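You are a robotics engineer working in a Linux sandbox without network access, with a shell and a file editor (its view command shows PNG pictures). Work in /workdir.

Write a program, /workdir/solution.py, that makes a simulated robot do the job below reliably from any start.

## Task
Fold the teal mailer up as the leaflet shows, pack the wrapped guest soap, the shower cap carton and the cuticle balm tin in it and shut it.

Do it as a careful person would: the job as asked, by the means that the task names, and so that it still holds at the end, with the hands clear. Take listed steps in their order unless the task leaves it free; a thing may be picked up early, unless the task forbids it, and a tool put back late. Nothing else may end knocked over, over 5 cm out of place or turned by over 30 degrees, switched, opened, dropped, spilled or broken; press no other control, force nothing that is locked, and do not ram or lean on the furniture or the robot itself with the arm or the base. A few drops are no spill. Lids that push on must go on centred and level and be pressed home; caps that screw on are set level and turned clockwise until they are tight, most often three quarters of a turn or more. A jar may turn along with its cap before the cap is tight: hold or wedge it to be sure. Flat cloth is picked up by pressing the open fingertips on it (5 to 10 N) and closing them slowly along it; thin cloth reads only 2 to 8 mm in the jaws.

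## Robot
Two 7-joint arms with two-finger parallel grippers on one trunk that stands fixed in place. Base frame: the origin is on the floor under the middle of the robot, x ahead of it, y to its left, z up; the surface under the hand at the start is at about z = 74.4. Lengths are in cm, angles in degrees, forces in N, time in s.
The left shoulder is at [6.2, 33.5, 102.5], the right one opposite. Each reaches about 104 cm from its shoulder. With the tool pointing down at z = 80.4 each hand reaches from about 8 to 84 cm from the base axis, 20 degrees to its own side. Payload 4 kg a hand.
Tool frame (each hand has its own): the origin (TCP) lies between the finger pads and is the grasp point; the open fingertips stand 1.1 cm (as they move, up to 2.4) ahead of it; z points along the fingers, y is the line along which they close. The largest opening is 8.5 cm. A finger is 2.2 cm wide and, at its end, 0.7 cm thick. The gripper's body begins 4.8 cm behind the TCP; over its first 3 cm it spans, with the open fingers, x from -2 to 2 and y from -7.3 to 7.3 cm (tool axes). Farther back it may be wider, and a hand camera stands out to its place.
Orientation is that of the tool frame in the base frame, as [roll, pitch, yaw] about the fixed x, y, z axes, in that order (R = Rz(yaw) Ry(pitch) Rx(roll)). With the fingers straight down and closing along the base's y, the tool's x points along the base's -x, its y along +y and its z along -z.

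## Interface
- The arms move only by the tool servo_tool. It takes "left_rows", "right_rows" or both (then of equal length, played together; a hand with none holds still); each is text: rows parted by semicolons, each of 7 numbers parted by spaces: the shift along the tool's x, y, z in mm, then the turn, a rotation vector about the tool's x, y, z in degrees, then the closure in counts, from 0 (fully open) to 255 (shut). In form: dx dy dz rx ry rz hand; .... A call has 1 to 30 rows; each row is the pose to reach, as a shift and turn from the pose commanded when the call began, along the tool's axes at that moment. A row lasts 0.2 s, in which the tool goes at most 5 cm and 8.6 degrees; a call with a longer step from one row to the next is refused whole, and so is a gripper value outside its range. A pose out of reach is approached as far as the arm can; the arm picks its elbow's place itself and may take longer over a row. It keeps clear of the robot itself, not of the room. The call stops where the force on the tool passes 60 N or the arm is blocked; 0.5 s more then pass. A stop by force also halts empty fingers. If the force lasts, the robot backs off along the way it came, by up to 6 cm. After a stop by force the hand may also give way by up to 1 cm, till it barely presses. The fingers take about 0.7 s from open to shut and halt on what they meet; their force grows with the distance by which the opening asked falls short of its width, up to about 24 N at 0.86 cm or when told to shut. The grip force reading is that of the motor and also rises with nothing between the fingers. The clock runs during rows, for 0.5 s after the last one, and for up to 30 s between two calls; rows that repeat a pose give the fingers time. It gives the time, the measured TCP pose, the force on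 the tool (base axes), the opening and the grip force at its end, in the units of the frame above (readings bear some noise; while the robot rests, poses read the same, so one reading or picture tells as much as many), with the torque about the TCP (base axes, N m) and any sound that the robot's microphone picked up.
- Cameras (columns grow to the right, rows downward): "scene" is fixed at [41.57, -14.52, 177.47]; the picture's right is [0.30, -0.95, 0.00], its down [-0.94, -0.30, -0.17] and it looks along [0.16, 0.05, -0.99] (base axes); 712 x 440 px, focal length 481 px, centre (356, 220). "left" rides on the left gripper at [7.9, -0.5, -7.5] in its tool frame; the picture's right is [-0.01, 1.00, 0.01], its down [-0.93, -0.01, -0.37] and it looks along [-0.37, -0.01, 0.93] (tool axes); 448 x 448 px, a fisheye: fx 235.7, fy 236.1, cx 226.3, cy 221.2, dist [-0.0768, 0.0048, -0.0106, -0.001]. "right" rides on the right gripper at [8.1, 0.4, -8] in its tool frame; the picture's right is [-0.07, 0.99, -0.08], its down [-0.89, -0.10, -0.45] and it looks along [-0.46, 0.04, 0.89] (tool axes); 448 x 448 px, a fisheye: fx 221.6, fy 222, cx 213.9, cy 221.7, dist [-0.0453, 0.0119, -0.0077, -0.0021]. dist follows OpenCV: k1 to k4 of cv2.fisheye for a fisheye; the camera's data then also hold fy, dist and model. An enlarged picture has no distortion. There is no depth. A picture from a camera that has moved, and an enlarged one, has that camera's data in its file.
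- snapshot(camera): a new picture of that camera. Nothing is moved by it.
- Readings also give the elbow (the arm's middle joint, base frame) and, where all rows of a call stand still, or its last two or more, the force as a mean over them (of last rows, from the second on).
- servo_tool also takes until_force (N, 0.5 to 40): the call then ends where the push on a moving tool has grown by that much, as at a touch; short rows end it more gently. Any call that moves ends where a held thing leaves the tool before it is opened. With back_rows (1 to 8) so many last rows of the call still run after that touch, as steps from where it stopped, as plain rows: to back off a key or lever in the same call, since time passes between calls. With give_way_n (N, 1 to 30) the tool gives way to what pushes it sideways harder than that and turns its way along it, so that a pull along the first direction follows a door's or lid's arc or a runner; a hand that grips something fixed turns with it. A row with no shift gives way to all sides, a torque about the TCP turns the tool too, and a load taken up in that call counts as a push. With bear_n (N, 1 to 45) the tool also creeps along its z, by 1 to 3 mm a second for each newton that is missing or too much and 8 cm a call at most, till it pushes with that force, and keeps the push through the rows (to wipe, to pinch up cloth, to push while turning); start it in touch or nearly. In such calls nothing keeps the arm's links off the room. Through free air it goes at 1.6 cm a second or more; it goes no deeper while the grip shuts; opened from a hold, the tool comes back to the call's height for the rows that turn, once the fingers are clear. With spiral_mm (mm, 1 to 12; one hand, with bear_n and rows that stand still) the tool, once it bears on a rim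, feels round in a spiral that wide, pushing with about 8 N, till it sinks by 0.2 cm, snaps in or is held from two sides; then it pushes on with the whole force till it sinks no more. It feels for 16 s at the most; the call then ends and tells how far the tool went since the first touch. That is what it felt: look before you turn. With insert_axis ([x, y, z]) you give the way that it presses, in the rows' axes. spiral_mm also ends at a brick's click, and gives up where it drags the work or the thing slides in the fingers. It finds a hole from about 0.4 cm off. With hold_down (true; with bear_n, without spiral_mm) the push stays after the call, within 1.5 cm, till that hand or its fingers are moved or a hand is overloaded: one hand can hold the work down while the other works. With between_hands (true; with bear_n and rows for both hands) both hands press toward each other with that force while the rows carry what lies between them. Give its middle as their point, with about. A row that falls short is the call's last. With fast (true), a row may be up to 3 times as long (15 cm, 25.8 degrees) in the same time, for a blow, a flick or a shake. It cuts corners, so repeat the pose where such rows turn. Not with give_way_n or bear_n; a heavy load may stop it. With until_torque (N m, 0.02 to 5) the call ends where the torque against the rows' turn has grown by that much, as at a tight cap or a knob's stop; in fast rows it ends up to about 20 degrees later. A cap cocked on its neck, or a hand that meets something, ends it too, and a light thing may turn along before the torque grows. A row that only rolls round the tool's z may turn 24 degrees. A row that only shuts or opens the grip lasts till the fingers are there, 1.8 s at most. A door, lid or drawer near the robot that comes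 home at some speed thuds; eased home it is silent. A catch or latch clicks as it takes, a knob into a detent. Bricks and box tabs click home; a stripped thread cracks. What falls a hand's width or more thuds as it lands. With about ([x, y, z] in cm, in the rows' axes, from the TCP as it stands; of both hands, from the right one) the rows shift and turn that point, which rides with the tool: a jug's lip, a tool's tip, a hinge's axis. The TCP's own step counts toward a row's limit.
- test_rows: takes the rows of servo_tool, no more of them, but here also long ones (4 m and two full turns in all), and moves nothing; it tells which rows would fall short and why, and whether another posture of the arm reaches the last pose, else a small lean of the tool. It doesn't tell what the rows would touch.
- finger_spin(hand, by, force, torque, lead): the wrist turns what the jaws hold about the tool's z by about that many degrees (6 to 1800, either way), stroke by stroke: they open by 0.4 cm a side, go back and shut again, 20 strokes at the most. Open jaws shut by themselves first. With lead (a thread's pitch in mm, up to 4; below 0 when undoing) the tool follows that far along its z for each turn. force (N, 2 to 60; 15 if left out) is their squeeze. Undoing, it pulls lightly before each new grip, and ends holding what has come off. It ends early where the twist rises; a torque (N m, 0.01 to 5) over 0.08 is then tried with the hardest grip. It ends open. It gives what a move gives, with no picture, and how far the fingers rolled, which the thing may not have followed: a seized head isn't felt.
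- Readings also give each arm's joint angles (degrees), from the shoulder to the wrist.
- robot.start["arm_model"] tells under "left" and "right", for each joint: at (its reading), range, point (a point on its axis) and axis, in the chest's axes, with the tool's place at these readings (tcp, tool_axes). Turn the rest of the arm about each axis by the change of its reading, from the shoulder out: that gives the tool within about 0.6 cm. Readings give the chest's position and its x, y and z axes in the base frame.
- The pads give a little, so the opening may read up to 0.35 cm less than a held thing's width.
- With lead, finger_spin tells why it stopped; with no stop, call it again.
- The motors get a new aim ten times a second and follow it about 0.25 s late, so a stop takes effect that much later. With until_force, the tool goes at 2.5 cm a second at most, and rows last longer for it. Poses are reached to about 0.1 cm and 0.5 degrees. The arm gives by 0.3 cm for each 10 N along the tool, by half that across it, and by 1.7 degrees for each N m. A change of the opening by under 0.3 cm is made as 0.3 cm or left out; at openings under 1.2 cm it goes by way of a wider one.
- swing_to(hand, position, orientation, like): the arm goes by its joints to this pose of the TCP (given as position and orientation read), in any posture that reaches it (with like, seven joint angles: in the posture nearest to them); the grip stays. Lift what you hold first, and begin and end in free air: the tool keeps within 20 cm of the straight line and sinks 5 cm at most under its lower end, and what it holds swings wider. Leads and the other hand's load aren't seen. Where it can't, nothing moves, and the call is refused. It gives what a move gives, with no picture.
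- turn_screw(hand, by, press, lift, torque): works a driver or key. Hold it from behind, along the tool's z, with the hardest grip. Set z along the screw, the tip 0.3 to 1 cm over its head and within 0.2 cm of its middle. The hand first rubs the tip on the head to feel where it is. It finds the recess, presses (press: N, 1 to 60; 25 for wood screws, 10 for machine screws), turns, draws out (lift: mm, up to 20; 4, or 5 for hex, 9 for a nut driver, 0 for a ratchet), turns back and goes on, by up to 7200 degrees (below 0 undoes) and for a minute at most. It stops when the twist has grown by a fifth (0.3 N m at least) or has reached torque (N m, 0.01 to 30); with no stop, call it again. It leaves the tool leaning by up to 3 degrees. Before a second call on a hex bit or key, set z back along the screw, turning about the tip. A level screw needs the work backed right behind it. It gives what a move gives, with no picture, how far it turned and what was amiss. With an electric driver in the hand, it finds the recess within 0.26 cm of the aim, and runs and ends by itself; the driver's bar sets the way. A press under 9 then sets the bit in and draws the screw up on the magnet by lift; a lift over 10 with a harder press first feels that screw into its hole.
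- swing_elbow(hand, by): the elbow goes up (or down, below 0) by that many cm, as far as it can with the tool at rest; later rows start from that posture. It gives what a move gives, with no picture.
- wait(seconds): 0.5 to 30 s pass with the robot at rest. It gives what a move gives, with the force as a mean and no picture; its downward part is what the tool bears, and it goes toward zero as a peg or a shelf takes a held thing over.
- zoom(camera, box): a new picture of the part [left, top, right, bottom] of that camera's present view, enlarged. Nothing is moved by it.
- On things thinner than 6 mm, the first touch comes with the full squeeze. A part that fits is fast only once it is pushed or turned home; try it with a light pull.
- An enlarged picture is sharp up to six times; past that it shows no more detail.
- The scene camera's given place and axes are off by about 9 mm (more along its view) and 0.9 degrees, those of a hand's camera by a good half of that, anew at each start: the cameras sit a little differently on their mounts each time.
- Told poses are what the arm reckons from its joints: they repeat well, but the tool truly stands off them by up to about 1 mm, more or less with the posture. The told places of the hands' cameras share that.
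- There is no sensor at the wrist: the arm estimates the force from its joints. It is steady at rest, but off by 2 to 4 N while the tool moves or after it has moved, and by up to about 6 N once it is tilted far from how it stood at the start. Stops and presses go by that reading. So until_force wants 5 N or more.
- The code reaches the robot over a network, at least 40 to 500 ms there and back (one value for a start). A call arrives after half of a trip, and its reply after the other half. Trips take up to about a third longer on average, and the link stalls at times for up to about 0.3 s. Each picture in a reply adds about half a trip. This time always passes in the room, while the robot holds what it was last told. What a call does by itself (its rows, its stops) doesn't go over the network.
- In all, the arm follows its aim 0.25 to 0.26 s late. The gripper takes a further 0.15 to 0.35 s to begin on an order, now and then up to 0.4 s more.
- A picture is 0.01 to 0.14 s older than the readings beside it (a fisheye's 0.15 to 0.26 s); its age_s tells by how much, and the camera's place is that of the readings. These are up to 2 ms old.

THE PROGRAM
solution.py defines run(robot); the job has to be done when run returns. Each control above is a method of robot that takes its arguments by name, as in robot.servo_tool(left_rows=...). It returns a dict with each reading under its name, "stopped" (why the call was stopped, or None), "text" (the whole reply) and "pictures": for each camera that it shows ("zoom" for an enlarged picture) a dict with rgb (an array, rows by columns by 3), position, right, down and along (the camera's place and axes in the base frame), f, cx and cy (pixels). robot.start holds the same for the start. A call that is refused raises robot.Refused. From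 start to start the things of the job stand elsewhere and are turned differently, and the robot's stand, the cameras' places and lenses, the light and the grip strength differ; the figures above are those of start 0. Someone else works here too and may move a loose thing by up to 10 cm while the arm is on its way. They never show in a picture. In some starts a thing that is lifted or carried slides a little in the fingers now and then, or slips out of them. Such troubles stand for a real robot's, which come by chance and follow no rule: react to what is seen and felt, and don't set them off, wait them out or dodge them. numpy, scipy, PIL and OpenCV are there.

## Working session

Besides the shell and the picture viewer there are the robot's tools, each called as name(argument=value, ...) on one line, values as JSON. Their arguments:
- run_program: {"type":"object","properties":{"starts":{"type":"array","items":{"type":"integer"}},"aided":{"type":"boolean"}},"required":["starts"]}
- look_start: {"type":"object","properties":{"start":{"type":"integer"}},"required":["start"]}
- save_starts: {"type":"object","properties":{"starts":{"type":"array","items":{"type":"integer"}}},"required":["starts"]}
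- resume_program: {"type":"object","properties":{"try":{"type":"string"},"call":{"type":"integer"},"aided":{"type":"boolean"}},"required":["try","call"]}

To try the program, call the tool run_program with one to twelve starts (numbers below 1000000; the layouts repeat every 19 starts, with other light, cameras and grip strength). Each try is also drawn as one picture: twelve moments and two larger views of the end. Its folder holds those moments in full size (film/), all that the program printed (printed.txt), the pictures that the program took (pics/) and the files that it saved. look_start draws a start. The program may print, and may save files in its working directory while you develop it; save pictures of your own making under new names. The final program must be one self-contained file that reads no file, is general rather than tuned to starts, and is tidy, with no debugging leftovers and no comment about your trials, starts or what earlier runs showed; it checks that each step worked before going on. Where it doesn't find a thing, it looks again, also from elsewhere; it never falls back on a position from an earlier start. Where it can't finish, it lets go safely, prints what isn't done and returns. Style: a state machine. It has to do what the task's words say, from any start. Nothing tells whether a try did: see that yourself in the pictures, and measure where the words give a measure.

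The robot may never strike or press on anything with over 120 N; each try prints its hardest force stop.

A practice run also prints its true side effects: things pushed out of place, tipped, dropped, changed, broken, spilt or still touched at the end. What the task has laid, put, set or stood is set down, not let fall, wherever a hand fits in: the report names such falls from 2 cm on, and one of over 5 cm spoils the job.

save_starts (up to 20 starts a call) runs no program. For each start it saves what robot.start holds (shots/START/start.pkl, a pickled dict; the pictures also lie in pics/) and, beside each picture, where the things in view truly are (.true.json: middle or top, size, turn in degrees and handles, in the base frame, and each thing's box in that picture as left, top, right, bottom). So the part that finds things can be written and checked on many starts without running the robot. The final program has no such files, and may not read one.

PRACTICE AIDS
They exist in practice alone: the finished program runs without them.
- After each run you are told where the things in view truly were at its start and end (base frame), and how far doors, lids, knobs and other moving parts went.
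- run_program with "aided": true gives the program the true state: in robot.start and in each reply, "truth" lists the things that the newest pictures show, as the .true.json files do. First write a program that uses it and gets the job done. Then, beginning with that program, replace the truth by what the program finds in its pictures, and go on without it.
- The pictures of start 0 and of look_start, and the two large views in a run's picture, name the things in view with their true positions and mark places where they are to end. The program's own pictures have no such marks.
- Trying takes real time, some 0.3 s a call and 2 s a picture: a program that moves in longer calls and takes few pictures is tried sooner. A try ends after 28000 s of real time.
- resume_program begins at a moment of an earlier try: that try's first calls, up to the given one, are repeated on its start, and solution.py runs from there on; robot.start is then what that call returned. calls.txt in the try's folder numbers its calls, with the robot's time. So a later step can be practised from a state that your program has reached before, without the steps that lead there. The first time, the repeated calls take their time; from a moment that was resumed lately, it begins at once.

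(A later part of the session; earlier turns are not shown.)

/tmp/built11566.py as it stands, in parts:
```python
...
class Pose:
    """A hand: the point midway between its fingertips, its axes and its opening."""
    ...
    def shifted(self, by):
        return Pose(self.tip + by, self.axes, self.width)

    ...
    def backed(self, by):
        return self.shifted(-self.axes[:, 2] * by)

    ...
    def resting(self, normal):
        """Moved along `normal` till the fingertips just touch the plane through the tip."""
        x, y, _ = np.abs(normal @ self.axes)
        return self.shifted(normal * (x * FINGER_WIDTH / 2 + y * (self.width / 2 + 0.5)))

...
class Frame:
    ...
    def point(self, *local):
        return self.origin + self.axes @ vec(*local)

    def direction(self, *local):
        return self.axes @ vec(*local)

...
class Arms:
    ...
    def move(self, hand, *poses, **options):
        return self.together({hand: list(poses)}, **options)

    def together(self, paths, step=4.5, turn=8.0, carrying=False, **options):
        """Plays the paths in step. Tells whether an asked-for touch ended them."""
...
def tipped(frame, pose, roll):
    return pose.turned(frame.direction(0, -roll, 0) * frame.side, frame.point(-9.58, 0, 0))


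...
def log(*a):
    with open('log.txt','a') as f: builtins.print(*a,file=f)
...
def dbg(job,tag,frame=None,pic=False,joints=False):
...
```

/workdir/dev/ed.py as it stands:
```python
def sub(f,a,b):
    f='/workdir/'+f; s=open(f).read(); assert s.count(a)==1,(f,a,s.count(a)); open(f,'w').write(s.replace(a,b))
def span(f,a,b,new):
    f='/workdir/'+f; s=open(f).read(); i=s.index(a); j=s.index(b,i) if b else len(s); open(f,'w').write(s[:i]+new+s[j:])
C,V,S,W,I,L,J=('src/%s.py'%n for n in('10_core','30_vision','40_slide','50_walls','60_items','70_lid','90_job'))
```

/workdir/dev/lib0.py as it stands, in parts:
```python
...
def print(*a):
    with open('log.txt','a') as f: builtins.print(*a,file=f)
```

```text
truly, parts that move: teal mailer left back ear turns from 90 (shut) to 0 (open) degrees: 0 at the start, -0.1 to 172 on the way, 89.5 at the end; teal mailer left lid wing turns from 90 (shut) to 0 (open) degrees: 0 at the start, 0 to 98 on the way, 88.3 at the end; teal mailer left wall top turns from 90 (shut) to 0 (open) degrees: 0 at the start, 0 to 102.8 on the way, 87.8 at the end; teal mailer left inner wall turns from 90 (shut) to 0 (open) degrees: 0 at the start, 0 to 107 on the way, 92.2 at the end; teal mailer left outer wall turns from 90 (shut) to 0 (open) degrees: -0 at the start, -0.5 to 90.4 on the way, 89.6 at the end; teal mailer back wall turns from 90 (shut) to 0 (open) degrees: -0 at the start, -0 to 139.1 on the way, 91.3 at the end; teal mailer lid turns from 90 (shut) to 0 (open) degrees: -0 at the start, -3.7 to 90.8 on the way, 90.8 at the end; teal mailer front wall turns from 90 (shut) to 0 (open) degrees: 0 at the start, -49.4 to 136.7 on the way, 89.1 at the end
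make_room: what the hand held has slipped out
The mailer is folded, packed and shut.

start 43: the program ran to its end; ended at 844 s after 481 calls; force stops 0; side effects: none; picture: runs/055_start43/film.png
truly, at the start (base frame, cm): teal mailer middle [61.3, -22.9, 75.1], turned -35.0 degrees; wrapped guest soap middle [53.7, -47.9, 75.8], turned -69.0 degrees; teal mailer inside top [61.5, -22.6, 75.2], turned -35.0 degrees; shower cap carton middle [60.9, 14.2, 75.8], turned 152.0 degrees; cuticle balm tin middle [70.8, -43.8, 75.9], turned -10.0 degrees; teal mailer front wall middle [56.5, -29.9, 75.1], turned to 0.0 degrees (shut 90.0, open 0.0); teal mailer right front ear middle [66.3, -36.5, 75.1], turned to -0.0 degrees (shut 90.0, open 0.0); teal mailer left inner wall middle [45.9, -12.3, 75.1], turned to 0.0 degrees (shut 90.0, open 0.0); teal mailer left wall top middle [48.4, -14.1, 75.1], turned to 0.0 degrees (shut 90.0, open 0.0); teal mailer left outer wall middle [51.0, -15.8, 75.1], turned to -0.0 degrees (shut 90.0, open 0.0); teal mailer left back ear middle [56.3, -9.4, 75.1], turned to 0.0 degrees (shut 90.0, open 0.0); teal mailer left front ear middle [46.8, -23.1, 75.1], turned to -0.0 degrees (shut 90.0, open 0.0); teal mailer right outer wall middle [71.6, -30.0, 75.1], turned to -0.0 degrees (shut 90.0, open 0.0); teal mailer right wall top middle [74.2, -31.8, 75.1], turned to 0.0 degrees (shut 90.0, open 0.0); teal mailer left lid wing middle [62.0, -2.7, 75.1], turned to 0.0 degrees (shut 90.0, open 0.0); teal mailer right inner wall middle [76.7, -33.6, 75.1], turned to 0.0 degrees (shut 90.0, open 0.0)
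truly, at the end (base frame, cm): teal mailer middle [57.4, -0.1, 75.1], turned -89.0 degrees; wrapped guest soap middle [56.9, -5.5, 76.0], turned 180.0 degrees; teal mailer inside top [57.8, -0.1, 75.2], turned -89.0 degrees; shower cap carton middle [56.6, 6.1, 76.0], turned 2.0 degrees; teal mailer right wall top middle [57.5, -9.5, 80.9], turned to 86.5 degrees (shut 90.0, open 0.0); teal mailer left wall top middle [57.3, 9.2, 80.9], turned to 88.1 degrees (shut 90.0, open 0.0); teal mailer right lid wing middle [57.3, -8.9, 78.7], turned to 88.9 degrees (shut 90.0, open 0.0); teal mailer left lid wing middle [57.1, 8.6, 78.7], turned to 88.7 degrees (shut 90.0, open 0.0); teal mailer right outer wall middle [57.5, -9.7, 78.0], turned to 89.5 degrees (shut 90.0, open 0.0); teal mailer left outer wall middle [57.3, 9.5, 78.0], turned to 89.5 degrees (shut 90.0, open 0.0); teal mailer right inner wall middle [57.5, -9.2, 78.1], turned to 92.8 degrees (shut 90.0, open 0.0); teal mailer left inner wall middle [57.3, 8.9, 78.0], turned to 91.4 degrees (shut 90.0, open 0.0); teal mailer lid middle [57.4, -0.1, 80.9], turned to 89.0 degrees (shut 90.0, open 0.0); teal mailer tuck flap middle [52.0, -0.2, 78.2], turned to 90.6 degrees (shut 90.0, open 0.0); teal mailer front wall middle [51.8, -0.2, 77.9], turned to 89.1 degrees (shut 90.0, open 0.0); teal mailer back wall middle [62.9, -0.1, 78.0], turned to 91.3 degrees (shut 90.0, open 0.0)
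truly, parts that move: teal mailer front wall turns from 90 (shut) to 0 (open) degrees: 0 at the start, -49.3 to 133.5 on the way, 89.1 at the end; teal mailer right front ear turns from 90 (shut) to 0 (open) degrees: -0 at the start, -0 to 172 on the way, 89.5 at the end; teal mailer left inner wall turns from 90 (shut) to 0 (open) degrees: 0 at the start, -0.1 to 103.8 on the way, 91.4 at the end; teal mailer left wall top turns from 90 (shut) to 0 (open) degrees: 0 at the start, 0 to 101.4 on the way, 88.1 at the end; teal mailer left outer wall turns from 90 (shut) to 0 (open) degrees: -0 at the start, -0.7 to 90 on the way, 89.5 at the end; teal mailer left back ear turns from 90 (shut) to 0 (open) degrees: 0 at the start, 0 to 171.9 on the way, 89.5 at the end; teal mailer left front ear turns from 90 (shut) to 0 (open) degrees: -0 at the start, -0 to 171.6 on the way, 89.5 at the end; teal mailer right outer wall turns from 90 (shut) to 0 (open) degrees: -0 at the start, -0.8 to 90.5 on the way, 89.5 at the end
pack_item: what the hand held has slipped out
The mailer is folded, packed and shut.

start 44: the program ran to its end; ended at 935 s after 440 calls; force stops 0; side effects: none; picture: runs/055_start44/film.png
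truly, at the start (base frame, cm): teal mailer middle [56.0, -7.1, 73.6], turned -78.0 degrees; wrapped guest soap middle [54.3, 27.2, 74.3], turned -136.0 degrees; teal mailer inside top [56.4, -7.0, 73.7], turned -78.0 degrees; shower cap carton middle [45.9, -25.2, 74.4], turned 34.0 degrees; cuticle balm tin middle [66.8, -30.1, 74.3], turned 128.0 degrees; teal mailer right inner wall middle [60.0, -25.4, 73.6], turned to 0.0 degrees (shut 90.0, open 0.0); teal mailer right wall top middle [59.3, -22.4, 73.6], turned to 0.0 degrees (shut 90.0, open 0.0); teal mailer right front ear middle [50.3, -20.4, 73.6], turned to -0.0 degrees (shut 90.0, open 0.0); teal mailer right outer wall middle [58.6, -19.3, 73.6], turned to -0.0 degrees (shut 90.0, open 0.0); teal mailer left inner wall middle [52.1, 11.2, 73.6], turned to 0.0 degrees (shut 90.0, open 0.0); teal mailer left front ear middle [45.4, 2.7, 73.6], turned to -0.0 degrees (shut 90.0, open 0.0); teal mailer left wall top middle [52.7, 8.2, 73.6], turned to 0.0 degrees (shut 90.0, open 0.0); teal mailer left outer wall middle [53.4, 5.1, 73.6], turned to -0.0 degrees (shut 90.0, open 0.0); teal mailer right back ear middle [66.7, -16.9, 73.6], turned to 0.0 degrees (shut 90.0, open 0.0); teal mailer front wall middle [47.7, -8.9, 73.6], turned to 0.0 degrees (shut 90.0, open 0.0); teal mailer left back ear middle [61.7, 6.2, 73.6], turned to 0.0 degrees (shut 90.0, open 0.0)
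truly, at the end (base frame, cm): teal mailer right wall top middle [57.7, -9.5, 79.4], turned to 87.6 degrees (shut 90.0, open 0.0); teal mailer left wall top middle [57.6, 9.3, 79.4], turned to 88.5 degrees (shut 90.0, open 0.0); teal mailer right lid wing middle [57.5, -8.9, 77.3], turned to 88.3 degrees (shut 90.0, open 0.0); teal mailer left lid wing middle [57.4, 8.7, 77.3], turned to 88.9 degrees (shut 90.0, open 0.0); teal mailer right outer wall middle [57.7, -9.7, 76.5], turned to 89.6 degrees (shut 90.0, open 0.0); teal mailer left outer wall middle [57.6, 9.5, 76.5], turned to 89.5 degrees (shut 90.0, open 0.0); teal mailer left inner wall middle [57.6, 9.0, 76.6], turned to 90.7 degrees (shut 90.0, open 0.0); teal mailer lid middle [57.6, -0.1, 79.5], turned to 88.1 degrees (shut 90.0, open 0.0); teal mailer tuck flap middle [52.2, -0.1, 76.9], turned to 91.5 degrees (shut 90.0, open 0.0); teal mailer front wall middle [52.0, -0.1, 76.5], turned to 89.1 degrees (shut 90.0, open 0.0); teal mailer back wall middle [63.2, -0.1, 76.5], turned to 91.3 degrees (shut 90.0, open 0.0)
truly, parts that move: teal mailer right inner wall turns from 90 (shut) to 0 (open) degrees: 0 at the start, 0 to 106.5 on the way, 92.2 at the end; teal mailer right wall top turns from 90 (shut) to 0 (open) degrees: 0 at the start, 0 to 103.3 on the way, 87.6 at the end; teal mailer right front ear turns from 90 (shut) to 0 (open) degrees: -0 at the start, -0 to 172 on the way, 89.5 at the end; teal mailer right outer wall turns from 90 (shut) to 0 (open) degrees: -0 at the start, -1.1 to 90.4 on the way, 89.6 at the end; teal mailer left inner wall turns from 90 (shut) to 0 (open) degrees: 0 at the start, 0 to 106.1 on the way, 90.7 at the end; teal mailer left front ear turns from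 90 (shut) to 0 (open) degrees: -0 at the start, -0 to 168.2 on the way, 89.5 at the end; teal mailer left wall top turns from 90 (shut) to 0 (open) degrees: 0 at the start, 0 to 103.6 on the way, 88.5 at the end; teal mailer left outer wall turns from 90 (shut) to 0 (open) degrees: -0 at the start, -1.1 to 90.4 on the way, 89.5 at the end
The mailer is folded, packed and shut.

start 45: the program ran to its end; ended at 723 s after 404 calls; force stops 0; side effects: none; picture: runs/055_start45/film.png
truly, at the start (base frame, cm): teal mailer middle [56.6, -16.2, 74.1], turned -91.0 degrees; wrapped guest soap middle [75.6, -42.4, 74.8], turned -45.0 degrees; teal mailer inside top [57.0, -16.3, 74.2], turned -91.0 degrees; shower cap carton middle [46.5, -42.2, 74.8], turned 121.0 degrees; cuticle balm tin middle [61.9, 12.1, 74.8], turned 59.0 degrees; teal mailer left front ear middle [48.4, -4.3, 74.1], turned to -0.0 degrees (shut 90.0, open 0.0); teal mailer left inner wall middle [56.9, 2.5, 74.1], turned to 0.0 degrees (shut 90.0, open 0.0); teal mailer left wall top middle [56.8, -0.6, 74.1], turned to 0.0 degrees (shut 90.0, open 0.0); teal mailer left outer wall middle [56.8, -3.7, 74.1], turned to -0.0 degrees (shut 90.0, open 0.0); teal mailer right inner wall middle [56.3, -35.0, 74.1], turned to 0.0 degrees (shut 90.0, open 0.0); teal mailer right wall top middle [56.3, -31.9, 74.1], turned to 0.0 degrees (shut 90.0, open 0.0); teal mailer right front ear middle [48.0, -27.9, 74.1], turned to -0.0 degrees (shut 90.0, open 0.0); teal mailer right outer wall middle [56.4, -28.7, 74.1], turned to 0.0 degrees (shut 90.0, open 0.0); teal mailer front wall middle [48.1, -16.1, 74.1], turned to 0.0 degrees (shut 90.0, open 0.0); teal mailer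 left back ear middle [65.1, -4.6, 74.1], turned to 0.0 degrees (shut 90.0, open 0.0); teal mailer right back ear middle [64.7, -28.2, 74.1], turned to 0.0 degrees (shut 90.0, open 0.0)
truly, at the end (base frame, cm): teal mailer right wall top middle [57.7, -9.5, 79.9], turned to 87.8 degrees (shut 90.0, open 0.0); teal mailer left wall top middle [57.7, 9.2, 79.9], turned to 88.0 degrees (shut 90.0, open 0.0); teal mailer right lid wing middle [57.6, -9.0, 77.7], turned to 88.3 degrees (shut 90.0, open 0.0); teal mailer right outer wall middle [57.7, -9.8, 77.0], turned to 89.6 degrees (shut 90.0, open 0.0); teal mailer right inner wall middle [57.7, -9.3, 77.1], turned to 92.1 degrees (shut 90.0, open 0.0); teal mailer left lid wing middle [57.5, 8.7, 77.7], turned to 88.0 degrees (shut 90.0, open 0.0); teal mailer left outer wall middle [57.7, 9.4, 77.0], turned to 89.6 degrees (shut 90.0, open 0.0); teal mailer left inner wall middle [57.7, 9.0, 77.1], turned to 92.1 degrees (shut 90.0, open 0.0); teal mailer lid middle [57.7, -0.2, 79.9], turned to 89.2 degrees (shut 90.0, open 0.0); teal mailer tuck flap middle [52.3, -0.2, 77.2], turned to 90.4 degrees (shut 90.0, open 0.0); teal mailer front wall middle [52.1, -0.2, 77.0], turned to 89.1 degrees (shut 90.0, open 0.0); teal mailer back wall middle [63.2, -0.2, 77.0], turned to 91.3 degrees (shut 90.0, open 0.0)
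truly, parts that move: teal mailer left front ear turns from 90 (shut) to 0 (open) degrees: -0 at the start, -0 to 168.5 on the way, 89.5 at the end; teal mailer left inner wall turns from 90 (shut) to 0 (open) degrees: 0 at the start, 0 to 103.5 on the way, 92.1 at the end; teal mailer left wall top turns from 90 (shut) to 0 (open) degrees: 0 at the start, -0.1 to 100.9 on the way, 88 at the end; teal mailer left outer wall turns from 90 (shut) to 0 (open) degrees: -0 at the start, -0.7 to 89.8 on the way, 89.6 at the end; teal mailer right inner wall turns from 90 (shut) to 0 (open) degrees: 0 at the start, 0 to 107 on the way, 92.1 at the end; teal mailer right wall top turns from 90 (shut) to 0 (open) degrees: 0 at the start, 0 to 103.5 on the way, 87.8 at the end; teal mailer right front ear turns from 90 (shut) to 0 (open) degrees: -0 at the start, -0 to 171.6 on the way, 89.5 at the end; teal mailer right outer wall turns from 90 (shut) to 0 (open) degrees: 0 at the start, -0.5 to 90.4 on the way, 89.6 at the end
The mailer is folded, packed and shut.

start 46: the program ran to its end; ended at 516 s after 287 calls; force stops 0; side effects: none; picture: runs/055_start46/film.png
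truly, at the start (base frame, cm): teal mailer middle [37.1, -28.1, 74.2], turned -84.0 degrees; wrapped guest soap middle [39.7, -50.3, 75.1], turned 2.0 degrees; teal mailer inside top [37.5, -28.1, 74.3], turned -84.0 degrees; shower cap carton middle [53.0, -44.3, 74.9], turned -80.0 degrees; cuticle balm tin middle [44.0, -3.6, 74.9], turned 104.0 degrees; teal mailer left inner wall middle [35.2, -9.5, 74.2], turned to 0.0 degrees (shut 90.0, open 0.0); teal mailer left wall top middle [35.5, -12.6, 74.2], turned to 0.0 degrees (shut 90.0, open 0.0); teal mailer left outer wall middle [35.8, -15.7, 74.2], turned to -0.0 degrees (shut 90.0, open 0.0); teal mailer left back ear middle [44.2, -15.5, 74.2], turned to 0.0 degrees (shut 90.0, open 0.0); teal mailer left front ear middle [27.6, -17.2, 74.2], turned to -0.0 degrees (shut 90.0, open 0.0); teal mailer left lid wing middle [53.0, -15.5, 74.2], turned to 0.0 degrees (shut 90.0, open 0.0); teal mailer right inner wall middle [39.0, -46.7, 74.2], turned to -0.0 degrees (shut 90.0, open 0.0); teal mailer right wall top middle [38.7, -43.7, 74.2], turned to -0.0 degrees (shut 90.0, open 0.0); teal mailer right outer wall middle [38.4, -40.6, 74.2], turned to -0.0 degrees (shut 90.0, open 0.0); teal mailer right front ear middle [30.0, -40.7, 74.2], turned to -0.0 degrees (shut 90.0, open 0.0); teal mailer right back ear middle [46.6, -39.0, 74.2], turned to 0.0 degrees (shut 90.0, open 0.0)
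truly, at the end (base frame, cm): teal mailer middle [51.2, 8.2, 74.2], turned -90.0 degrees; wrapped guest soap middle [28.1, -54.9, 74.9], turned 4.0 degrees; teal mailer inside top [51.6, 8.2, 74.3], turned -90.0 degrees; shower cap carton middle [48.2, -55.2, 74.9], turned -79.0 degrees; cuticle balm tin middle [37.8, -55.0, 74.9], turned 105.0 degrees; teal mailer left lid wing middle [57.4, 19.2, 85.6], turned to -0.2 degrees (shut 90.0, open 0.0); teal mailer left wall top middle [51.2, 17.6, 80.0], turned to 87.8 degrees (shut 90.0, open 0.0); teal mailer tuck flap middle [57.9, 8.3, 93.5], turned to 0.1 degrees (shut 90.0, open 0.0); teal mailer left front ear middle [48.1, 17.6, 76.9], turned to 89.5 degrees (shut 90.0, open 0.0); teal mailer left outer wall middle [51.2, 17.8, 77.1], turned to 89.6 degrees (shut 90.0, open 0.0); teal mailer left inner wall middle [51.2, 17.4, 77.2], turned to 92.2 degrees (shut 90.0, open 0.0); teal mailer left back ear middle [54.5, 17.6, 77.0], turned to 89.5 degrees (shut 90.0, open 0.0); teal mailer lid middle [57.4, 8.3, 85.5], turned to -1.0 degrees (shut 90.0, open 0.0); teal mailer right inner wall middle [51.2, -9.9, 76.4], turned to -1.1 degrees (shut 90.0, open 0.0); teal mailer front wall middle [45.6, 8.2, 77.1], turned to 89.6 degrees (shut 90.0, open 0.0); teal mailer right lid wing middle [57.5, -2.7, 85.6], turned to -0.2 degrees (shut 90.0, open 0.0)
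truly, parts that move: teal mailer left inner wall turns from 90 (shut) to 0 (open) degrees: 0 at the start, 0 to 107.9 on the way, 92.2 at the end; teal mailer left wall top turns from 90 (shut) to 0 (open) degrees: 0 at the start, 0 to 103.3 on the way, 87.8 at the end; teal mailer left outer wall turns from 90 (shut) to 0 (open) degrees: -0 at the start, -1.1 to 90.4 on the way, 89.6 at the end; teal mailer left back ear turns from 90 (shut) to 0 (open) degrees: 0 at the start, -0.1 to 172 on the way, 89.5 at the end; teal mailer left front ear turns from 90 (shut) to 0 (open) degrees: -0 at the start, -0 to 168.5 on the way, 89.5 at the end; teal mailer left lid wing turns from 90 (shut) to 0 (open) degrees: 0 at the start, -0.2 to 0.4 on the way, -0.2 at the end; teal mailer right inner wall turns from 90 (shut) to 0 (open) degrees: -0 at the start, -1.3 to 0.1 on the way, -1.1 at the end; teal mailer right wall top turns from 90 (shut) to 0 (open) degrees: -0 at the start, -0.1 to 38.7 on the way, 28.9 at the end
bend_side_up: the side has not stayed up
bend_side_up: the side has not stayed up
bend_side_up: the side has not stayed up
bend_side_up: the side has not stayed up
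Not done: folding the mailer up, packing the wrapped guest soap, packing the shower cap carton, packing the cuticle balm tin, shutting the mailer.
```

```bash
cd /workdir; sed -n '/== bend_side_up/,$p' runs/055_start46/log.txt | dev/C 250 | head -70; cat src/50_walls.py
```

```text
== bend_side_up #192 wide 50
tipped #194 |l[24.7 -0.6 1.8] F[2 0 1] w0.00 |r[-5.6 -6.8 4.8] F[3 1 1] w0.20 |M[-0.9 -0.2 3.4] 0 20 bw=43 fw=70 lfe=85 row=20
under #195 |l[18.4 -0.6 4.5] F[ 1 -1 0] w0.00 |r[-5.6 -6.8 4.8] F[2 1 1] w0.20 |M[-0.9 -0.1 3.4] 0 20 fw=70 lfe=85 row=20
raised #196 |l[10.1 -0.6 9.4] F[4 0 0] w0.00 |r[-4.3 -6.7 3.1] F[-1 0 0] w0.20 |M[-0.4 -0.1 0.2] 0 0 fw=70 liw=6 low=85 lwt=6 row=6
fit #203 [51.2 -8.3 74. ] -89.8 match 0.85 left outer=39 right outer=5 back=43 |M[-0. -0.3 0.2] -0.2 bw=43 lfe=86 low=37 row=6
== stand_walls_up #207 wide 55
upright #210 |l[-4.3 -5.5 3.2] F[-4 -1 -1] w0.20 |r[8.5 1.5 6.9] F[0 1 2] w8.50 |M[-0.2 0.2 0.2] 1 0 lfe=86 low=36 rlw=5 row=6
held #211 |l[-4.3 -5.5 3.2] F[-4 -1 -2] w0.20 |r[8.4 1.6 6.3] F[-1 2 12] w8.50 |M[-0.1 0.2 0.2] 0 0 low=36 rlw=3 row=6
== roll_side_in #216 wide 55
raised #217 |l[10.2 -0.4 9.3] F[ 5 -1 0] w0.00 |r[-8.1 1.4 6.1] F[1 1 5] w8.50 |M[ 0.1 -0.7 0.2] 3 0 liw=3 lwt=4 rlw=4 row=5
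rolled #218 |l[ 8.9 -0.4 3.3] F[0 0 0] w1.85 |r[-8.2 1.4 6.2] F[1 0 7] w8.50 |M[ 0.1 -0.7 0.2] 3 0 liw=56 lwt=103 rfe=86 rlw=3 row=5
closed #220 |l[9.6 1.8 1.4] F[1 2 5] w0.64 |r[-8.3 1.4 6.1] F[2 0 6] w8.50 |M[ 0.1 -0.6 0.2] 2 0 liw=108 lwt=72 rfe=80 rlw=2 row=3
seated #222 |l[9.3 2.2 1.5] F[1 3 5] w0.64 |r[-8.4 1.5 6.4] F[ 3 1 -2] w8.50 |M[-0.1 -0.5 0.5] 0 2 bw=83 liw=103 lwt=77 rfe=79 rlw=4 row=4
seated #223 |l[9.4 2.2 1.4] F[2 2 7] w0.64 |r[-8.4 1.5 6.4] F[ 3 1 -2] w8.50 |M[-0.1 -0.5 0.4] 0 2 bw=83 liw=100 lwt=80 rfe=79 rlw=5 row=4
seated #224 |l[9.3 2.3 1.3] F[ 3 2 10] w0.64 |r[-8.4 1.5 6.4] F[ 2 2 -2] w8.50 |M[-0.1 -0.6 0.4] 0 1 bw=84 liw=96 lwt=85 rfe=79 rlw=5 row=4
seated #225 |l[9.3 2.4 1.2] F[ 2 3 12] w0.64 |r[-8.4 1.5 6.4] F[ 2 2 -2] w8.50 |M[-0.1 -0.6 0.4] 0 1 bw=84 rfe=78 rlw=5 row=4
! heard: click, click
seated #226 |l[9.3 2.4 1.2] F[ 3 3 18] w0.64 |r[-8.4 1.5 6.4] F[ 2 1 -1] w8.50 |M[-0.1 -0.6 0.4] 0 1 bw=86 rfe=78 rlw=2 row=4
side #227 |l[22.1 -2.9 12.1] F[2 1 1] w3.56 |r[-8.4 1.5 5.8] F[2 1 0] w8.50 |M[ 0.1 -0.9 0.2] -1 0 fw=86 rfe=76 rlw=2 row=4
== end_bracing #227 wide 55
fit #232 [50.3 -7.9 74. ] -90.3 match 0.77 |M[-0. -0.2 0.2] -0.7 fw=86 rfe=76 rlw=2 row=4
tipped #234 |l[-4.2 -5.3 3.4] F[-2 0 1] w0.20 |r[10.4 11.2 10.9] F[-2 -2 1] w8.50 |M[-0.1 0.3 0.3] 0 0 l=-4 rlw=-6
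== bend_side_up #236 wide 57
tipped #238 |l[-5.6 -5.7 5.1] F[-6 -1 4] w0.20 |r[24.8 -0.6 1.7] F[-2 0 -1] w0.00 |M[-0.9 0.2 4. ] 0 21
under #239 |l[-5.6 -5.7 5.1] F[-5 1 3] w0.20 |r[18.4 -0.6 4.3] F[-1 2 -3] w0.00 |M[-0.9 0.2 4. ] 0 21 rfe=68 row=4
raised #240 |l[-4.2 -5.7 3.4] F[-4 0 2] w0.20 |r[10.2 -0.6 9.3] F[-1 0 -2] w0.00 |M[-0.2 0.3 0.3] 0 0 fw=84 rfe=71 row=5 rwt=37
fit #247 [51.6 8.6 74. ] -91.4 match 0.60 right outer=20 |M[ 0.4 -0.3 0.3] 1.4 rfe=71 row=4
SETBACK the side has not stayed up #248 |l[-3.7 -5.4 3.4] F[-3 0 3] w0.20 |r[37.6 -4. 25.3] F[-2 -1 -1] w0.00 |M[0.4 0.3 0.3] 0 1 rfe=71 row=4
== bend_side_up #248 wide 55
tipped #250 |l[-5.7 -5.8 5.1] F[-4 -1 8] w0.20 |r[24.9 -0.3 1.8] F[-2 0 -1] w0.00 |M[-0.9 0.1 3.9] 0 21 rfe=71 rwt=28
under #251 |l[-5.6 -5.8 5.1] F[-4 -1 8] w0.20 |r[18.6 -0.2 4.3] F[-2 -2 0] w0.00 |M[-0.9 0.1 3.9] 0 21 rfe=71 row=4 rwt=28
raised #252 |l[-4.2 -5.7 3.4] F[-1 0 6] w0.20 |r[10.3 -0.3 9.2] F[-1 2 -1] w0.00 |M[-0.1 0.2 0.4] 0 1 fw=86 rfe=72 row=6 rwt=38
fit #259 [51.7 8.6 74. ] -91.4 match 0.60 right outer=19 |M[ 0.4 -0.5 0.2] 1.4 rfe=72 row=4
SETBACK the side has not stayed up #260 |l[-3.6 -5.4 3.5] F[-3 0 4] w0.20 |r[37.5 -4. 25.4] F[-1 -2 -1] w0.00 |M[0.4 0.2 0.2] 0 0 rfe=72 row=4
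== bend_side_up #260 wide 54
tipped #262 |l[-5.7 -5.8 5.1] F[-4 -1 7] w0.20 |r[24.8 -0.6 1.8] F[-1 -1 0] w0.00 |M[-0.9 0.1 3.9] 0 20 rfe=72 rwt=28
under #263 |l[-5.7 -5.8 5.1] F[-4 -1 8] w0.20 |r[18.4 -0.4 4.3] F[-1 -1 -1] w0.00 |M[-0.9 0.1 3.9] 0 20 rfe=72 row=4 rwt=28
raised #264 |l[-4.1 -5.7 3.5] F[-3 0 4] w0.20 |r[10.2 -0.5 9.3] F[-1 0 0] w0.00 |M[-0.2 0.2 0.4] 0 2 fw=86 rfe=73 row=5 rwt=38
fit #271 [51.7 8.5 74. ] -91.4 match 0.60 right outer=20 |M[ 0.3 -0.5 0.2] 1.4 rfe=73 row=4
SETBACK the side has not stayed up #272 |l[-3.6 -5.4 3.5] F[-2 0 4] w0.20 |r[37.5 -4. 25.3] F[-1 -1 -2] w0.00 |M[0.3 0.2 0.2] 0 0 rfe=73 row=4
== bend_side_up #272 wide 55
tipped #274 |l[-5.7 -5.7 5.2] F[-5 0 7] w0.20 |r[25. -0.4 1.9] F[-2 -1 -2] w0.00 |M[-1. 0.2 3.9] 0 20 rfe=73 rwt=29
under #275 |l[-5.7 -5.7 5.2] F[-5 0 7] w0.20 |r[18.6 -0.5 4.5] F[-1 0 -2] w0.00 |M[-1. 0.2 3.9] 0 20 rfe=73 row=4 rwt=29
raised #276 |l[-4.2 -5.7 3.5] F[-2 0 6] w0.20 |r[10.4 -0.5 9.3] F[-1 0 -1] w0.00 |M[-0.2 0.3 0.4] 0 2 rfe=74 row=6 rwt=39
fit #283 [51.7 8.7 74. ] -91.6 match 0.57 right outer=19 |M[ 0.5 -0.4 0.2] 1.6 rfe=74
SETBACK the side has not stayed up #284 |l[-3.5 -5.4 3.5] F[-2 1 8] w0.20 |r[37.7 -4. 25.4] F[-1 0 -3] w0.00 |M[0.5 0.3 0.2] 0 0 rfe=74


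# ------------------------------------------------------------------- folding

LOWEST_WALL = 45


def lift_front_wall(arms, box, lifter):
    """From below, where the wall's end hangs over the table's edge."""
    holder, frame = OTHER[lifter], box.mirrored(OUTWARD[lifter])

    def at(*tip):
        return under_edge(box, lifter, *tip)

    def pushing(angle):
        return at(7.2, -5.6 - 4.3 * cos(angle), 0.1 + 4.3 * sin(angle)).resting(frame.direction(0, -sin(angle), -cos(angle)))

    arms.together({lifter: [frame.pose((5, -11, 4), 90, 20, -140)], holder: [frame.pose((1, 3, 4), 90, 25, 90, 7)]})
    arms.press({holder: [frame.pose((1, 3, CARD), 90, 25, 90, 7).resting(Z)]}, 22)
    arms.move(lifter, at(6.5, -13, 1.0), at(6.5, -13, 0.5))
    dbg(JOB, 'over', frame, joints=True)  #D
    if arms.move(lifter, at(6.5, -13, -1.9), until_force=9):
        raise Setback('the table reaches farther out than it looked')
    under = [at(7.2, -5.4 - 5.8 * cos(angle), 5.8 * sin(angle) - 1.9) for angle in (0, 0, 15, 30)]
    arms.move(lifter, *under, *map(pushing, range(45, 136, 15)), step=1)
    dbg(JOB, 'up', frame, joints=True)  #D
    arms.move(lifter, *map(pushing, (110, 85, 60)), frame.pose((7, -12, 3), 75, 30, -135), frame.pose((6, -12, 9), 110))
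    arms.move(holder, *arms.letting_go(holder, 8))
    dbg(JOB, 'free', frame)  #D


def wall_grip(box, hand, angle=90, width=0.0):
    """The pose in which a hand holds the front wall, standing at that angle, by its faces."""
    frame = box.mirrored(-OUTWARD[hand])
    return frame.pose((4.2, -5.6, 3.3), 180, 28, 0, width).turned(box.axes[:, 0] * (90 - angle), box.point(0, -5.6, 0.1))


def take_wall(arms, box, hand, angle):
    if angle < LOWEST_WALL:
        raise Setback('the front wall lies too low to be taken')
    grip = wall_grip(box, hand, angle)
    arms.move(hand, grip.opened(4).backed(7), grip.opened(4).backed(5), grip.opened(4), grip.opened(2), *[grip] * 5)
    if not arms.holds(hand):
        raise Setback('the fingers missed the front wall')


def leave_wall(arms, hand):
    grip = arms.aim[hand]
    arms.move(hand, *[grip.opened(2.5)] * 4, grip.opened(2.5).backed(8))


def crease_back_wall(arms, box, holder):
    """The lid is pinned to the table and the base is carried over it by the front wall."""
    pinner = OTHER[holder]
    frame = box.mirrored(-OUTWARD[pinner])

    def carried(angle):
        wall = np.interp(angle, (0, 50), (70, 90))
        return wall_grip(box, holder, wall).shifted(box.direction(0, 1 - cos(angle), sin(angle)) * 11.2)

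    spot = frame.pose((6.5, 20.5, CARD), 90, 35, 0).resting(Z)
    arms.press({pinner: [spot.raised(8), spot]}, 14)
    arms.move(holder, *map(carried, np.linspace(0, 141, 15)), step=2)
    dbg(JOB, 'back over', box, pic=True)  #D
    arms.move(holder, *map(carried, np.linspace(141, 75, 7)))
    arms.move(pinner, *arms.letting_go(pinner), frame.pose((22, 17, 5), 90, 35, 0), frame.pose((28, 10, 12), 90, 35, 0))
    arms.move(holder, *map(carried, np.linspace(75, 0, 8)))
    dbg(JOB, 'back up', box, pic=True)  #D


def fold_ears(arms, box, hand, back_angle):
    """Both ears of one side go far inward, so that they spring back to nearly square."""
    frame = box.mirrored(-OUTWARD[hand])

    def pushing(end, wall, angle, *posture):
        up, inward = vec(0, end * cos(wall), sin(wall)), vec(0, -end * sin(wall), cos(wall))
        tip = vec(9.33, 5.6 * end, 0.1) + up * 2.6 + 3.8 * (X * cos(angle) + inward * sin(angle))
        pose = frame.pose(tip, *posture).resting(frame.direction(*(X * sin(angle) - inward * cos(angle))))
        return pose.raised(max(0, 1.4 - frame.local(pose.tip)[2]))

    def back(angle):
        return pushing(1, np.interp(angle, (-35, 60, 180), (54, 64, 43)), angle,
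                       *(np.interp(angle, (60, 150), ends) for ends in ((180, 140), (58, 45), (0, -40))))

    def front(angle):
        return pushing(-1, 90, angle, 130, 20, np.interp(angle, (0, 150), (-50, 20)))

    behind = back(-35).shifted(frame.direction(0, 7 * cos(back_angle) - 3.3, 0))
    arms.together({hand: [behind.backed(9), behind], OTHER[hand]: [wall_grip(box, OTHER[hand])]})
    dbg(JOB, 'behind', frame)  #D
    arms.move(hand, back(-35), *map(back, range(-20, 181, 20)))
    dbg(JOB, 'back ear', frame, pic=True)  #D
    arms.move(hand, *map(back, (140, 115, 90, 70)), back(70).backed(8), front(-30).raised(7), front(-30))
    arms.move(hand, *map(front, range(-20, 171, 19)))
    dbg(JOB, 'front ear', frame)  #D
    arms.move(hand, *map(front, (140, 115, 90, 65)), front(65).backed(8))
    dbg(JOB, 'ears', frame, pic=True)  #D


def side_push(frame, outer, top, roll=0):
    """The pose that pushes a side to these angles of its outer wall and of each crease at its top."""
    inner = outer + 2 * top
    spot = vec(9.58, -0.5, 0.1) + sum(length * vec(cos(a), 0, sin(a)) for length, a in ((5.8, outer), (0.49, outer + top), (2.9, inner)))
    finger = spot + vec(sin(inner), 0, -cos(inner)) * np.interp(top, (0, 45, 80), (0.6, 0.5, 0.15))
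    lean = np.interp(top, (33, 45, 65), (50, 35, 0)) + roll * 1.6
    width = max(0, np.interp(top, (0, 10, 45, 58), (0, 10.6, 10.3, 9.8)) - finger[0]) / cos(lean)
    pose = frame.pose(finger + X * width / 2, 90, 26, -90, width)
    return tipped(frame, pose.turned(frame.direction(0, lean, 0) * frame.side, frame.point(*finger)), roll)


def tipped(frame, pose, roll):
    return pose.turned(frame.direction(0, -roll, 0) * frame.side, frame.point(-9.58, 0, 0))


def crease_side(arms, box, hand, wall_angle):
    """The holder tips the box so that the hand gets under the side and can bend it up."""
    holder, frame = OTHER[hand], box.mirrored(-OUTWARD[hand])
    grip = wall_grip(box, holder, wall_angle)
    flat, end = side_push(frame, 0, 0), side_push(frame, 30, 0)
    arms.together({holder: [grip, tipped(frame, grip, 20)],
                   hand: [flat.shifted(frame.direction(6, 0, rise)) for rise in (10, 2.3)]})
    dbg(JOB, 'tipped', frame)  #D
    arms.move(hand, flat.shifted(frame.direction(-0.5, 0, 2.3)), side_push(frame, 0, 0, 10))
    dbg(JOB, 'under', frame, joints=True)  #D
    rising = [(outer, np.interp(outer, (0, 60), (20, 0))) for outer in range(0, 91, 10)]
    arms.together({holder: [tipped(frame, grip, roll) for _, roll in rising],
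                   hand: [side_push(frame, outer, 0, roll) for outer, roll in rising]})
    dbg(JOB, 'raised', frame)  #D
    arms.move(hand, *[side_push(frame, outer, 0) for outer in (75, 60, 45)],
              end.shifted(frame.direction(3, 0, 0)), end.shifted(frame.direction(5, 0, 8)))


def from_the_side(box, hand, *tips):
    return [box.mirrored(-OUTWARD[hand]).pose(tip, 180, 70, 0, WIDE_OPEN) for tip in tips]


def brace_walls(arms, box, hand, back_angle):
    """One finger stands the back wall up from behind, the other presses the front ear down."""
    low = np.interp(back_angle, (28, 44), (3.4, 5.5))
    *way, spot = from_the_side(box, hand, (21, 6, 12), (17, 13.5, low), (10.3, 13.5, low), (10.3, 9, 6.5), (10, 6, 8),
                               (8.4, 1.55, 8), (8.4, 1.55, 6.8), (8.4, 1.55, 6.25))
    arms.move(hand, *way)
    dbg(JOB, 'upright', box, joints=True)  #D
    arms.settle({hand: spot}, 10)
    dbg(JOB, 'held', box, pic=True)  #D
    if abs(arms.measured(hand).tip[2] - spot.tip[2]) > 0.6:
        raise Setback('the fingers have not come to rest on the ears')


def leave_brace(arms, box, hand):
    """On its way out the hand tips the lid back a little, so that the side can rise clear of the wing."""
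    arms.move(hand, *arms.letting_go(hand), *from_the_side(box, hand, (10.5, 4, 11), (10.5, 9, 11), (10.5, 11.3, 11)), step=2.5)
    dbg(JOB, 'tipped', box)  #D
    arms.move(hand, *from_the_side(box, hand, (10.5, 6, 11), (19, 6, 14)))


def roll_side(arms, box, hand, curled):
    """Stands the side up and rolls its inner wall down over the ears."""
    frame = box.mirrored(-OUTWARD[hand])
    if curled:
        way = [side_push(frame, 90, 45).turned(frame.direction(0, angle, 0) * frame.side, frame.point(9.58, 0, 0.1))
               for angle in (38, 25, 12, 0)]
        arms.move(hand, way[0].backed(7), *way)
    else:
        start = side_push(frame, 25, 0)
        arms.move(hand, start.shifted(frame.direction(5, 0, 10)), start.shifted(frame.direction(4, 0, 0)),
                  *[side_push(frame, outer, 0) for outer in range(30, 91, 10)])
    dbg(JOB, 'raised', frame)  #D
    if arms.move(hand, *[side_push(frame, 90, top) for top in range(50 if curled else 5, 81, 5)], step=0.4, until_force=15):
        raise Setback('the inner wall has caught on something')
    dbg(JOB, 'rolled', frame)  #D


def lock_side(arms, box, hand):
    """A squeeze brings the inner wall's tabs over their slots; the palm then pushes them home.

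    A bracing hand eases off meanwhile, as it would hold the front wall in under the side's top."""
    frame, holder, before = box.mirrored(-OUTWARD[hand]), OTHER[hand], arms.clicks
    hold = arms.aim[holder]

    def astride(tip, width, lean=32):
        return frame.pose(tip, 90, lean, -90, width)

    if arms.move(hand, astride((8.8, 0.8, 2.8), 2.2, 29), astride((8.8, 1.5, 1.3), 2.4), step=0.5, until_force=30):
        raise Setback('the fingers do not get down astride the side')
    arms.move(hand, astride((9.1, 1.5, 1.2), 1.4), *[astride((9.33, 1.5, 1.2), 0)] * 5, step=0.5)
    dbg(JOB, 'closed', frame)  #D
    if arms.width(hand) < 0.9:
        arms.together({hand: [astride((9.33, 1.5, 1.2), 0.63)] * 4 + [astride((9.33, 2, 1.6), 0.63, 41)],
                       holder: [hold.shifted(-1.3 * arms.preload.get(holder, 0))]}, turn=3)
        for height in np.arange(1.2, -0.9, -0.25):
            if arms.clicks < before + 2:
                arms.move(hand, astride((9.33, 2, height), 0.63, 41), step=0.2)
                dbg(JOB, 'seated', frame)  #D
    free, unwound = astride((9.33, 2, 1.9), 3.5, 41), side_push(frame, 90, 0).axes
    arms.together({holder: [hold], hand: [free.opened(1), *[free] * 3, free.backed(8),
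                                          *[Pose(frame.point(u, -3, 12), unwound, free.width) for u in (12, 22)]]})
    dbg(JOB, 'side', frame, pic=True)  #D
    return arms.clicks > before
```

```bash
cd /workdir; sed -n '/== turn_ears_in/,/== bend_side_up/p' runs/055_start46/log.txt | sed -E 's/\|l\[.*\|M/|M/' | cut -c1-200 | head -30; for d in runs/05[345]_*; do echo -n "$d: "; python3 - $d <<'EOF'
import sys,re
L=open(sys.argv[1]+'/log.txt').read().split('\n')
o=[]
for l in L:
    t=l.split(' #')[0]
    if t in('front ear','ears','under','held','side'):
        g=lambda k:(re.search(r' %s=(-?\d+)'%k,l) or [0,'-'])[1]
        o.append('%s %s/%s,%s/%s'%(t[0],g('lfe'),g('lbe'),g('rfe'),g('rbe')))
print(' | '.join(o))
EOF
done
```

```text
== turn_ears_in #166 wide 54
behind #168 t=266 |M[ 0.2 -0. 0.2] 0 0 bw=55 fw=89 row=1
back ear #169 t=270 |M[ 0.1 -0. 0.2] 0 0 bw=26 fw=89 rbe=172 row=1
front ear #171 t=278 |M[ 0.1 -0. 0.2] 0 0 bw=42 fw=89 rbe=88 rfe=172 row=1
ears #172 t=279 |M[ 0.1 -0. 0.2] 0 0 bw=42 fw=89 rbe=88 rfe=88 row=1
fit #177 t=284 r=437 [51.3 8.2 74. ] -90.4 match 0.78 back=41 |M[ 0.3 -0.3 0.2] 0.4 bw=42 fw=89 rbe=88 rfe=88 row=1
== turn_ears_in #181 wide 55
behind #183 t=298 |M[-0.3 -0.1 0.2] 0 0 bw=43 fw=90 rbe=88 rfe=88 row=1
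back ear #184 t=302 |M[-0.4 -0. 0.2] 0 0 bw=28 fw=90 lbe=172 rfe=88 row=1
front ear #186 t=310 |M[-0.3 -0.1 0.2] 0 0 bw=41 fw=90 lbe=88 lfe=168 rbe=88 rfe=88 row=1
ears #187 t=311 |M[-0.3 -0.1 0.2] 0 0 bw=41 fw=90 lbe=88 lfe=85 rbe=88 rfe=88 row=1
fit #192 t=316 r=509 [51.2 -8.3 74. ] -89.6 match 0.86 back=41 |M[-0. -0.3 0.2] -0.4 bw=41 fw=90 lbe=88 lfe=85 rbe=88 rfe=88 row=1
== bend_side_up #192 wide 50
runs/053_start20: f -/-,172/88 | e -/-,88/88 | f 172/88,88/88 | e 88/88,88/88 | u 88/88,87/87 | h 88/88,89/87 | s -/-,82/87 | u 90/90,80/- | s -/90,90/-
runs/053_start27: f -/-,172/88 | e -/-,87/88 | f 172/88,87/88 | e 88/88,87/88 | u 88/88,87/87 | h 88/88,88/87 | s -/-,80/87 | u 90/90,79/- | s 90/90,90/-
runs/053_start31: f -/-,172/92 | e -/-,89/92 | f 172/88,89/92 | e 89/88,89/92 | u 88/88,89/92 | h 88/88,90/92 | s -/-,80/92 | u 90/90,78/- | s -/90,90/-
runs/053_start32: f 169/89,-/- | e 86/89,-/- | f 86/88,172/89 | e 86/88,89/89 | u 86/88,89/89 | h 87/88,88/89 | s 81/88,-/- | u 80/-,90/90 | s 90/-,-/90
runs/053_start33: f -/-,170/89 | e -/-,87/89 | f 171/91,87/88 | e 87/91,87/88 | u 87/91,86/88 | h 87/91,88/88 | s 90/-,78/88 | u 90/90,76/- | s -/90,90/-
runs/053_start35: f 172/89,-/- | e 89/89,-/- | f 89/89,172/92 | e 89/89,89/92 | u 88/88,89/92 | h 90/88,89/92 | s 82/88,-/- | u 81/-,90/90 | s 90/-,-/90
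runs/054_start18: f -/-,171/89 | e -/-,88/89 | f 172/88,88/89 | e 88/88,88/89 | u 88/88,87/88 | h 88/88,88/88 | s -/-,74/88 | u 90/90,72/- | s -/90,90/-
runs/054_start21: f -/-,172/88 | e -/-,88/88 | f 172/89,88/88 | e 91/89,88/88 | u 91/89,87/87 | h 91/88,89/87 | s -/-,79/87 | u 90/90,78/- | s -/90,90/-
runs/054_start22: f -/-,172/89 | e -/-,89/89 | f 170/89,89/89 | e 88/89,89/89 | u 88/89,88/89 | h 88/89,90/89 | s -/-,86/89 | u 90/90,85/- | s -/90,90/-
runs/054_start27: f -/-,171/88 | e -/-,87/88 | f 172/88,87/88 | e 88/88,87/88 | u 88/88,87/87 | h 88/88,88/87 | s -/-,81/87 | u 90/90,78/- | s -/90,90/-
runs/054_start35: f 170/89,-/- | e 88/89,-/- | f 88/88,172/88 | e 88/88,88/88 | u 87/88,88/88 | h 89/88,88/88 | s 84/88,-/- | u 83/-,90/90 | s 90/-,-/90
runs/054_start36: f 172/90,-/- | e 88/90,-/- | f 88/89,172/92 | e 88/89,89/92 | u 87/89,89/92 | h 87/89,89/92 | s 74/89,-/- | u 72/-,90/90 | s 90/-,90/90
runs/055_start36: f 172/90,-/- | e 88/90,-/- | f 88/89,172/89 | e 88/89,89/89 | u 88/89,89/89 | h 90/89,89/89 | s 84/89,-/- | u 83/-,90/90 | s 90/-,-/90
runs/055_start38: f 172/88,-/- | e 88/88,-/- | f 88/88,172/89 | e 88/88,88/89 | u 88/87,88/89 | h 90/87,88/89 | s 82/87,-/- | u 81/-,90/90 | s 90/-,-/90
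runs/055_start39: f -/-,172/89 | e -/-,89/89 | f 172/89,89/89 | e 89/89,89/89 | u 89/89,89/89 | h 89/89,90/89 | s -/-,81/89 | u 90/90,78/89 | s -/90,90/-
runs/055_start40: f -/1,171/88 | e -/1,88/88 | f 171/88,88/88 | e 87/88,88/88 | u 86/88,88/87 | h 87/88,90/87 | s -/-,79/87 | u 90/90,79/- | s -/90,90/-
runs/055_start41: f -/-,171/90 | e -/-,89/90 | f 172/90,88/90 | e 89/90,88/90 | u 89/90,88/90 | h 89/90,89/90 | s -/-,84/90 | u 90/90,83/- | s -/90,90/-
runs/055_start42: f -/-,171/88 | e -/-,88/88 | f 172/88,88/88 | e 88/88,88/88 | u 88/88,87/87 | h 88/88,88/87 | s -/-,85/87 | u 90/90,80/- | s 90/90,90/-
runs/055_start43: f 172/88,-/- | e 87/88,-/- | f 87/88,172/89 | e 87/88,88/89 | u 86/88,88/89 | h 87/88,88/88 | s 79/88,-/- | u 78/-,90/90 | s 90/-,-/90
runs/055_start44: f 168/90,-/- | e 87/90,-/- | f 87/90,172/89 | e 87/90,90/89 | u 87/89,90/89 | h 89/89,90/89 | s 85/89,-/- | u 85/-,90/90 | s 90/-,-/90
runs/055_start45: f 168/88,-/- | e 86/88,-/- | f 86/88,172/88 | e 86/88,87/88 | u 86/88,87/88 | h 87/88,87/88 | s 78/87,-/- | u 78/-,90/90 | s 90/-,-/90
runs/055_start46: f -/-,172/88 | e -/-,88/88 | f 168/88,88/88 | e 85/88,88/88 | u 85/88,87/88 | h 87/88,88/88 | s -/-,76/87 | u 90/90,68/- | u -/90,71/- | u -/90,72/- | u -/90,73/-
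```

```bash
cd /workdir/dev; python3 - <<'EOF'
from ed import *
sub(W,'''    """The holder tips the box so that the hand gets under the side and can bend it up."""
''','''    """The hand nudges the front ear out of the way. The holder tips the box, and the hand bends the side up from below."""
''')
sub(W,'''    arms.together({holder: [grip, tipped(frame, grip, 20)],
''','''    nudge = Pose(frame.point(8.7, -1.8, 3), flat.axes).resting(frame.direction(1, 0, 0))
    arms.move(hand, nudge.backed(12), nudge.shifted(frame.direction(4, 0, 0.5)), nudge, nudge, nudge.backed(7))
    dbg(JOB, 'nudged', frame)  #D
    arms.together({holder: [grip, tipped(frame, grip, 20)],
''')
EOF
cd ..; for s in 36 38 42 43; do echo "--- $s"; grep -B3 -A4 'SETBACK' runs/055_start$s/log.txt | dev/C 200 | grep -v "^fit\|^--"; done; grep -h "^gripped" runs/055*/log.txt | awk '{printf "%s ",$2}'
```

```text
--- 36
item wrapped [ 42.2 -49.2] 38 score 0.23 err [-0.1 -0.6] 1
gripped 22.9 #345 |r[49. -5.5 0.5] F[-1 -3 -1] w4.48 |M[-0.1 -0.2 0.1] -1 0
! stopped in row 9 (right hand): the held thing left the tool
SETBACK what the hand held has slipped out #348 |r[34.8 -1.5 3.1] F[-2 -3 0] w3.81 |M[-0.1 -0.2 0.1] -1 0
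== check_contents #351 wide 56
item wrapped none 0.10
item shower  none 0.10
gripped 11.4 #431 |r[45.4 13. 0.4] F[-2 -2 0] w3.55 |M[-0.1 -0.1 0.1] -1 0
! stopped in row 1 (right hand): the held thing left the tool
SETBACK what the hand held has slipped out #440 |r[-2.5 -0.6 5.5] F[-2 -1 1] w3.20 |M[-0.1 -0.1 0.1] -1 0
== check_contents #443 wide 55
item wrapped [46.3 -5.7] 0 score 0.30 err [ 0.  -0.3] 0
item shower  [45.9  2.1] 0 score 0.26 err [-0.1 -0.3] -1
--- 38
item cuticle [72.8 17.2] 40 score 0.43 err [0.4 0.2] 10
gripped 17.8 #354 |l[-17.7 25.8 0.4] F[-2 -2 -2] w4.08 |M[-0.1 -0.1 0.2] -0 0
! stopped in row 5 (left hand): the held thing left the tool
SETBACK what the hand held has slipped out #357 |l[-26.2 23. 3.1] F[-1 0 -1] w3.48 |M[-0.1 -0.1 0.2] -0 0
== check_contents #360 wide 54
item wrapped [46.4 -6.1] -1 score 0.31 err [0.  0.1] -0
item shower  [46.   5.5] 1 score 0.35 err [-0.2  0.1] 0
item cuticle [72.8 22.6] 38 score 0.45 err [0.4 0.1] 11
gripped 18.0 #383 |l[-23.1 25.8 0.5] F[1 0 0] w4.03 |M[-0.1 -0.1 0.2] -0 0
! stopped in row 7 (left hand): the held thing left the tool
SETBACK what the hand held has slipped out #386 |l[-26.2 11.2 3.1] F[ 0 -1 -1] w3.48 |M[-0.1 -0.1 0.2] -0 0
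== check_contents #389 wide 55
item wrapped [46.4 -6.3] -1 score 0.34 err [ 0.  -0.1] -0
item shower  [46.   5.5] 2 score 0.38 err [-0.2  0.1] 1
--- 42
item wrapped [60.4 36.2] 127 score 0.25 err [-0.1  0.4] 1
gripped 18.9 #42 |l[-17.6 29.8 0.6] F[-1 1 2] w4.38 |r[ 7.5 -31.9 26.3] F[ 0 -1 1] w0.00 |M[-0.1 -0.2 0.1] -0 0
! stopped in row 3 (left hand): the held thing left the tool
SETBACK what the hand held has slipped out #45 |l[-23.7 36.4 3.1] F[0 1 0] w3.64 |r[ 7.5 -31.8 26.3] F[ 1 -1 1] w0.00 |M[-0.1 -0.2 0.1] -0 0
== make_room #48 wide 54
item wrapped [59.8 42.2] 126 score 0.16 err [0.2 0.5] 1
item shower  [ 60.6 -30.2] 161 score 0.26 err [-0.2 -0.3] -1
--- 43
item shower  [61.6 38. ] 150 score 0.35 err [-0.1  0.1] -0
gripped 6.4 #339 |l[-38.1 8.5 0.4] F[0 0 0] w3.56 |M[ 0.2 -0.2 0.2] 0 0 rwt=86
! stopped in row 7 (left hand): the held thing left the tool
SETBACK what the hand held has slipped out #342 |l[-32.5 5. 3. ] F[0 0 0] w3.25 |M[ 0.2 -0.2 0.2] 0 0 rwt=86
== check_contents #345 wide 55
item wrapped [52.4 -5.5] -2 score 0.28 err [ 0.1 -0. ] -1
item shower  none 0.10
3.6 11.3 22.7 22.9 22.9 21.6 11.4 18.7 9.6 14.3 14.5 25.5 10.4 17.8 18.0 17.7 16.8 17.7 19.2 17.9 35.5 16.3 17.3 34.9 16.1 4.3 18.3 7.9 18.7 7.4 18.8 18.9 16.9 23.2 13.2 19.3 19.9 6.7 20.3 6.4 6.2 19.5 4.3 19.8 8.1 19.8 7.5 4.0 17.7 28.8 12.7 19.3 17.2 13.9 22.9 
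```

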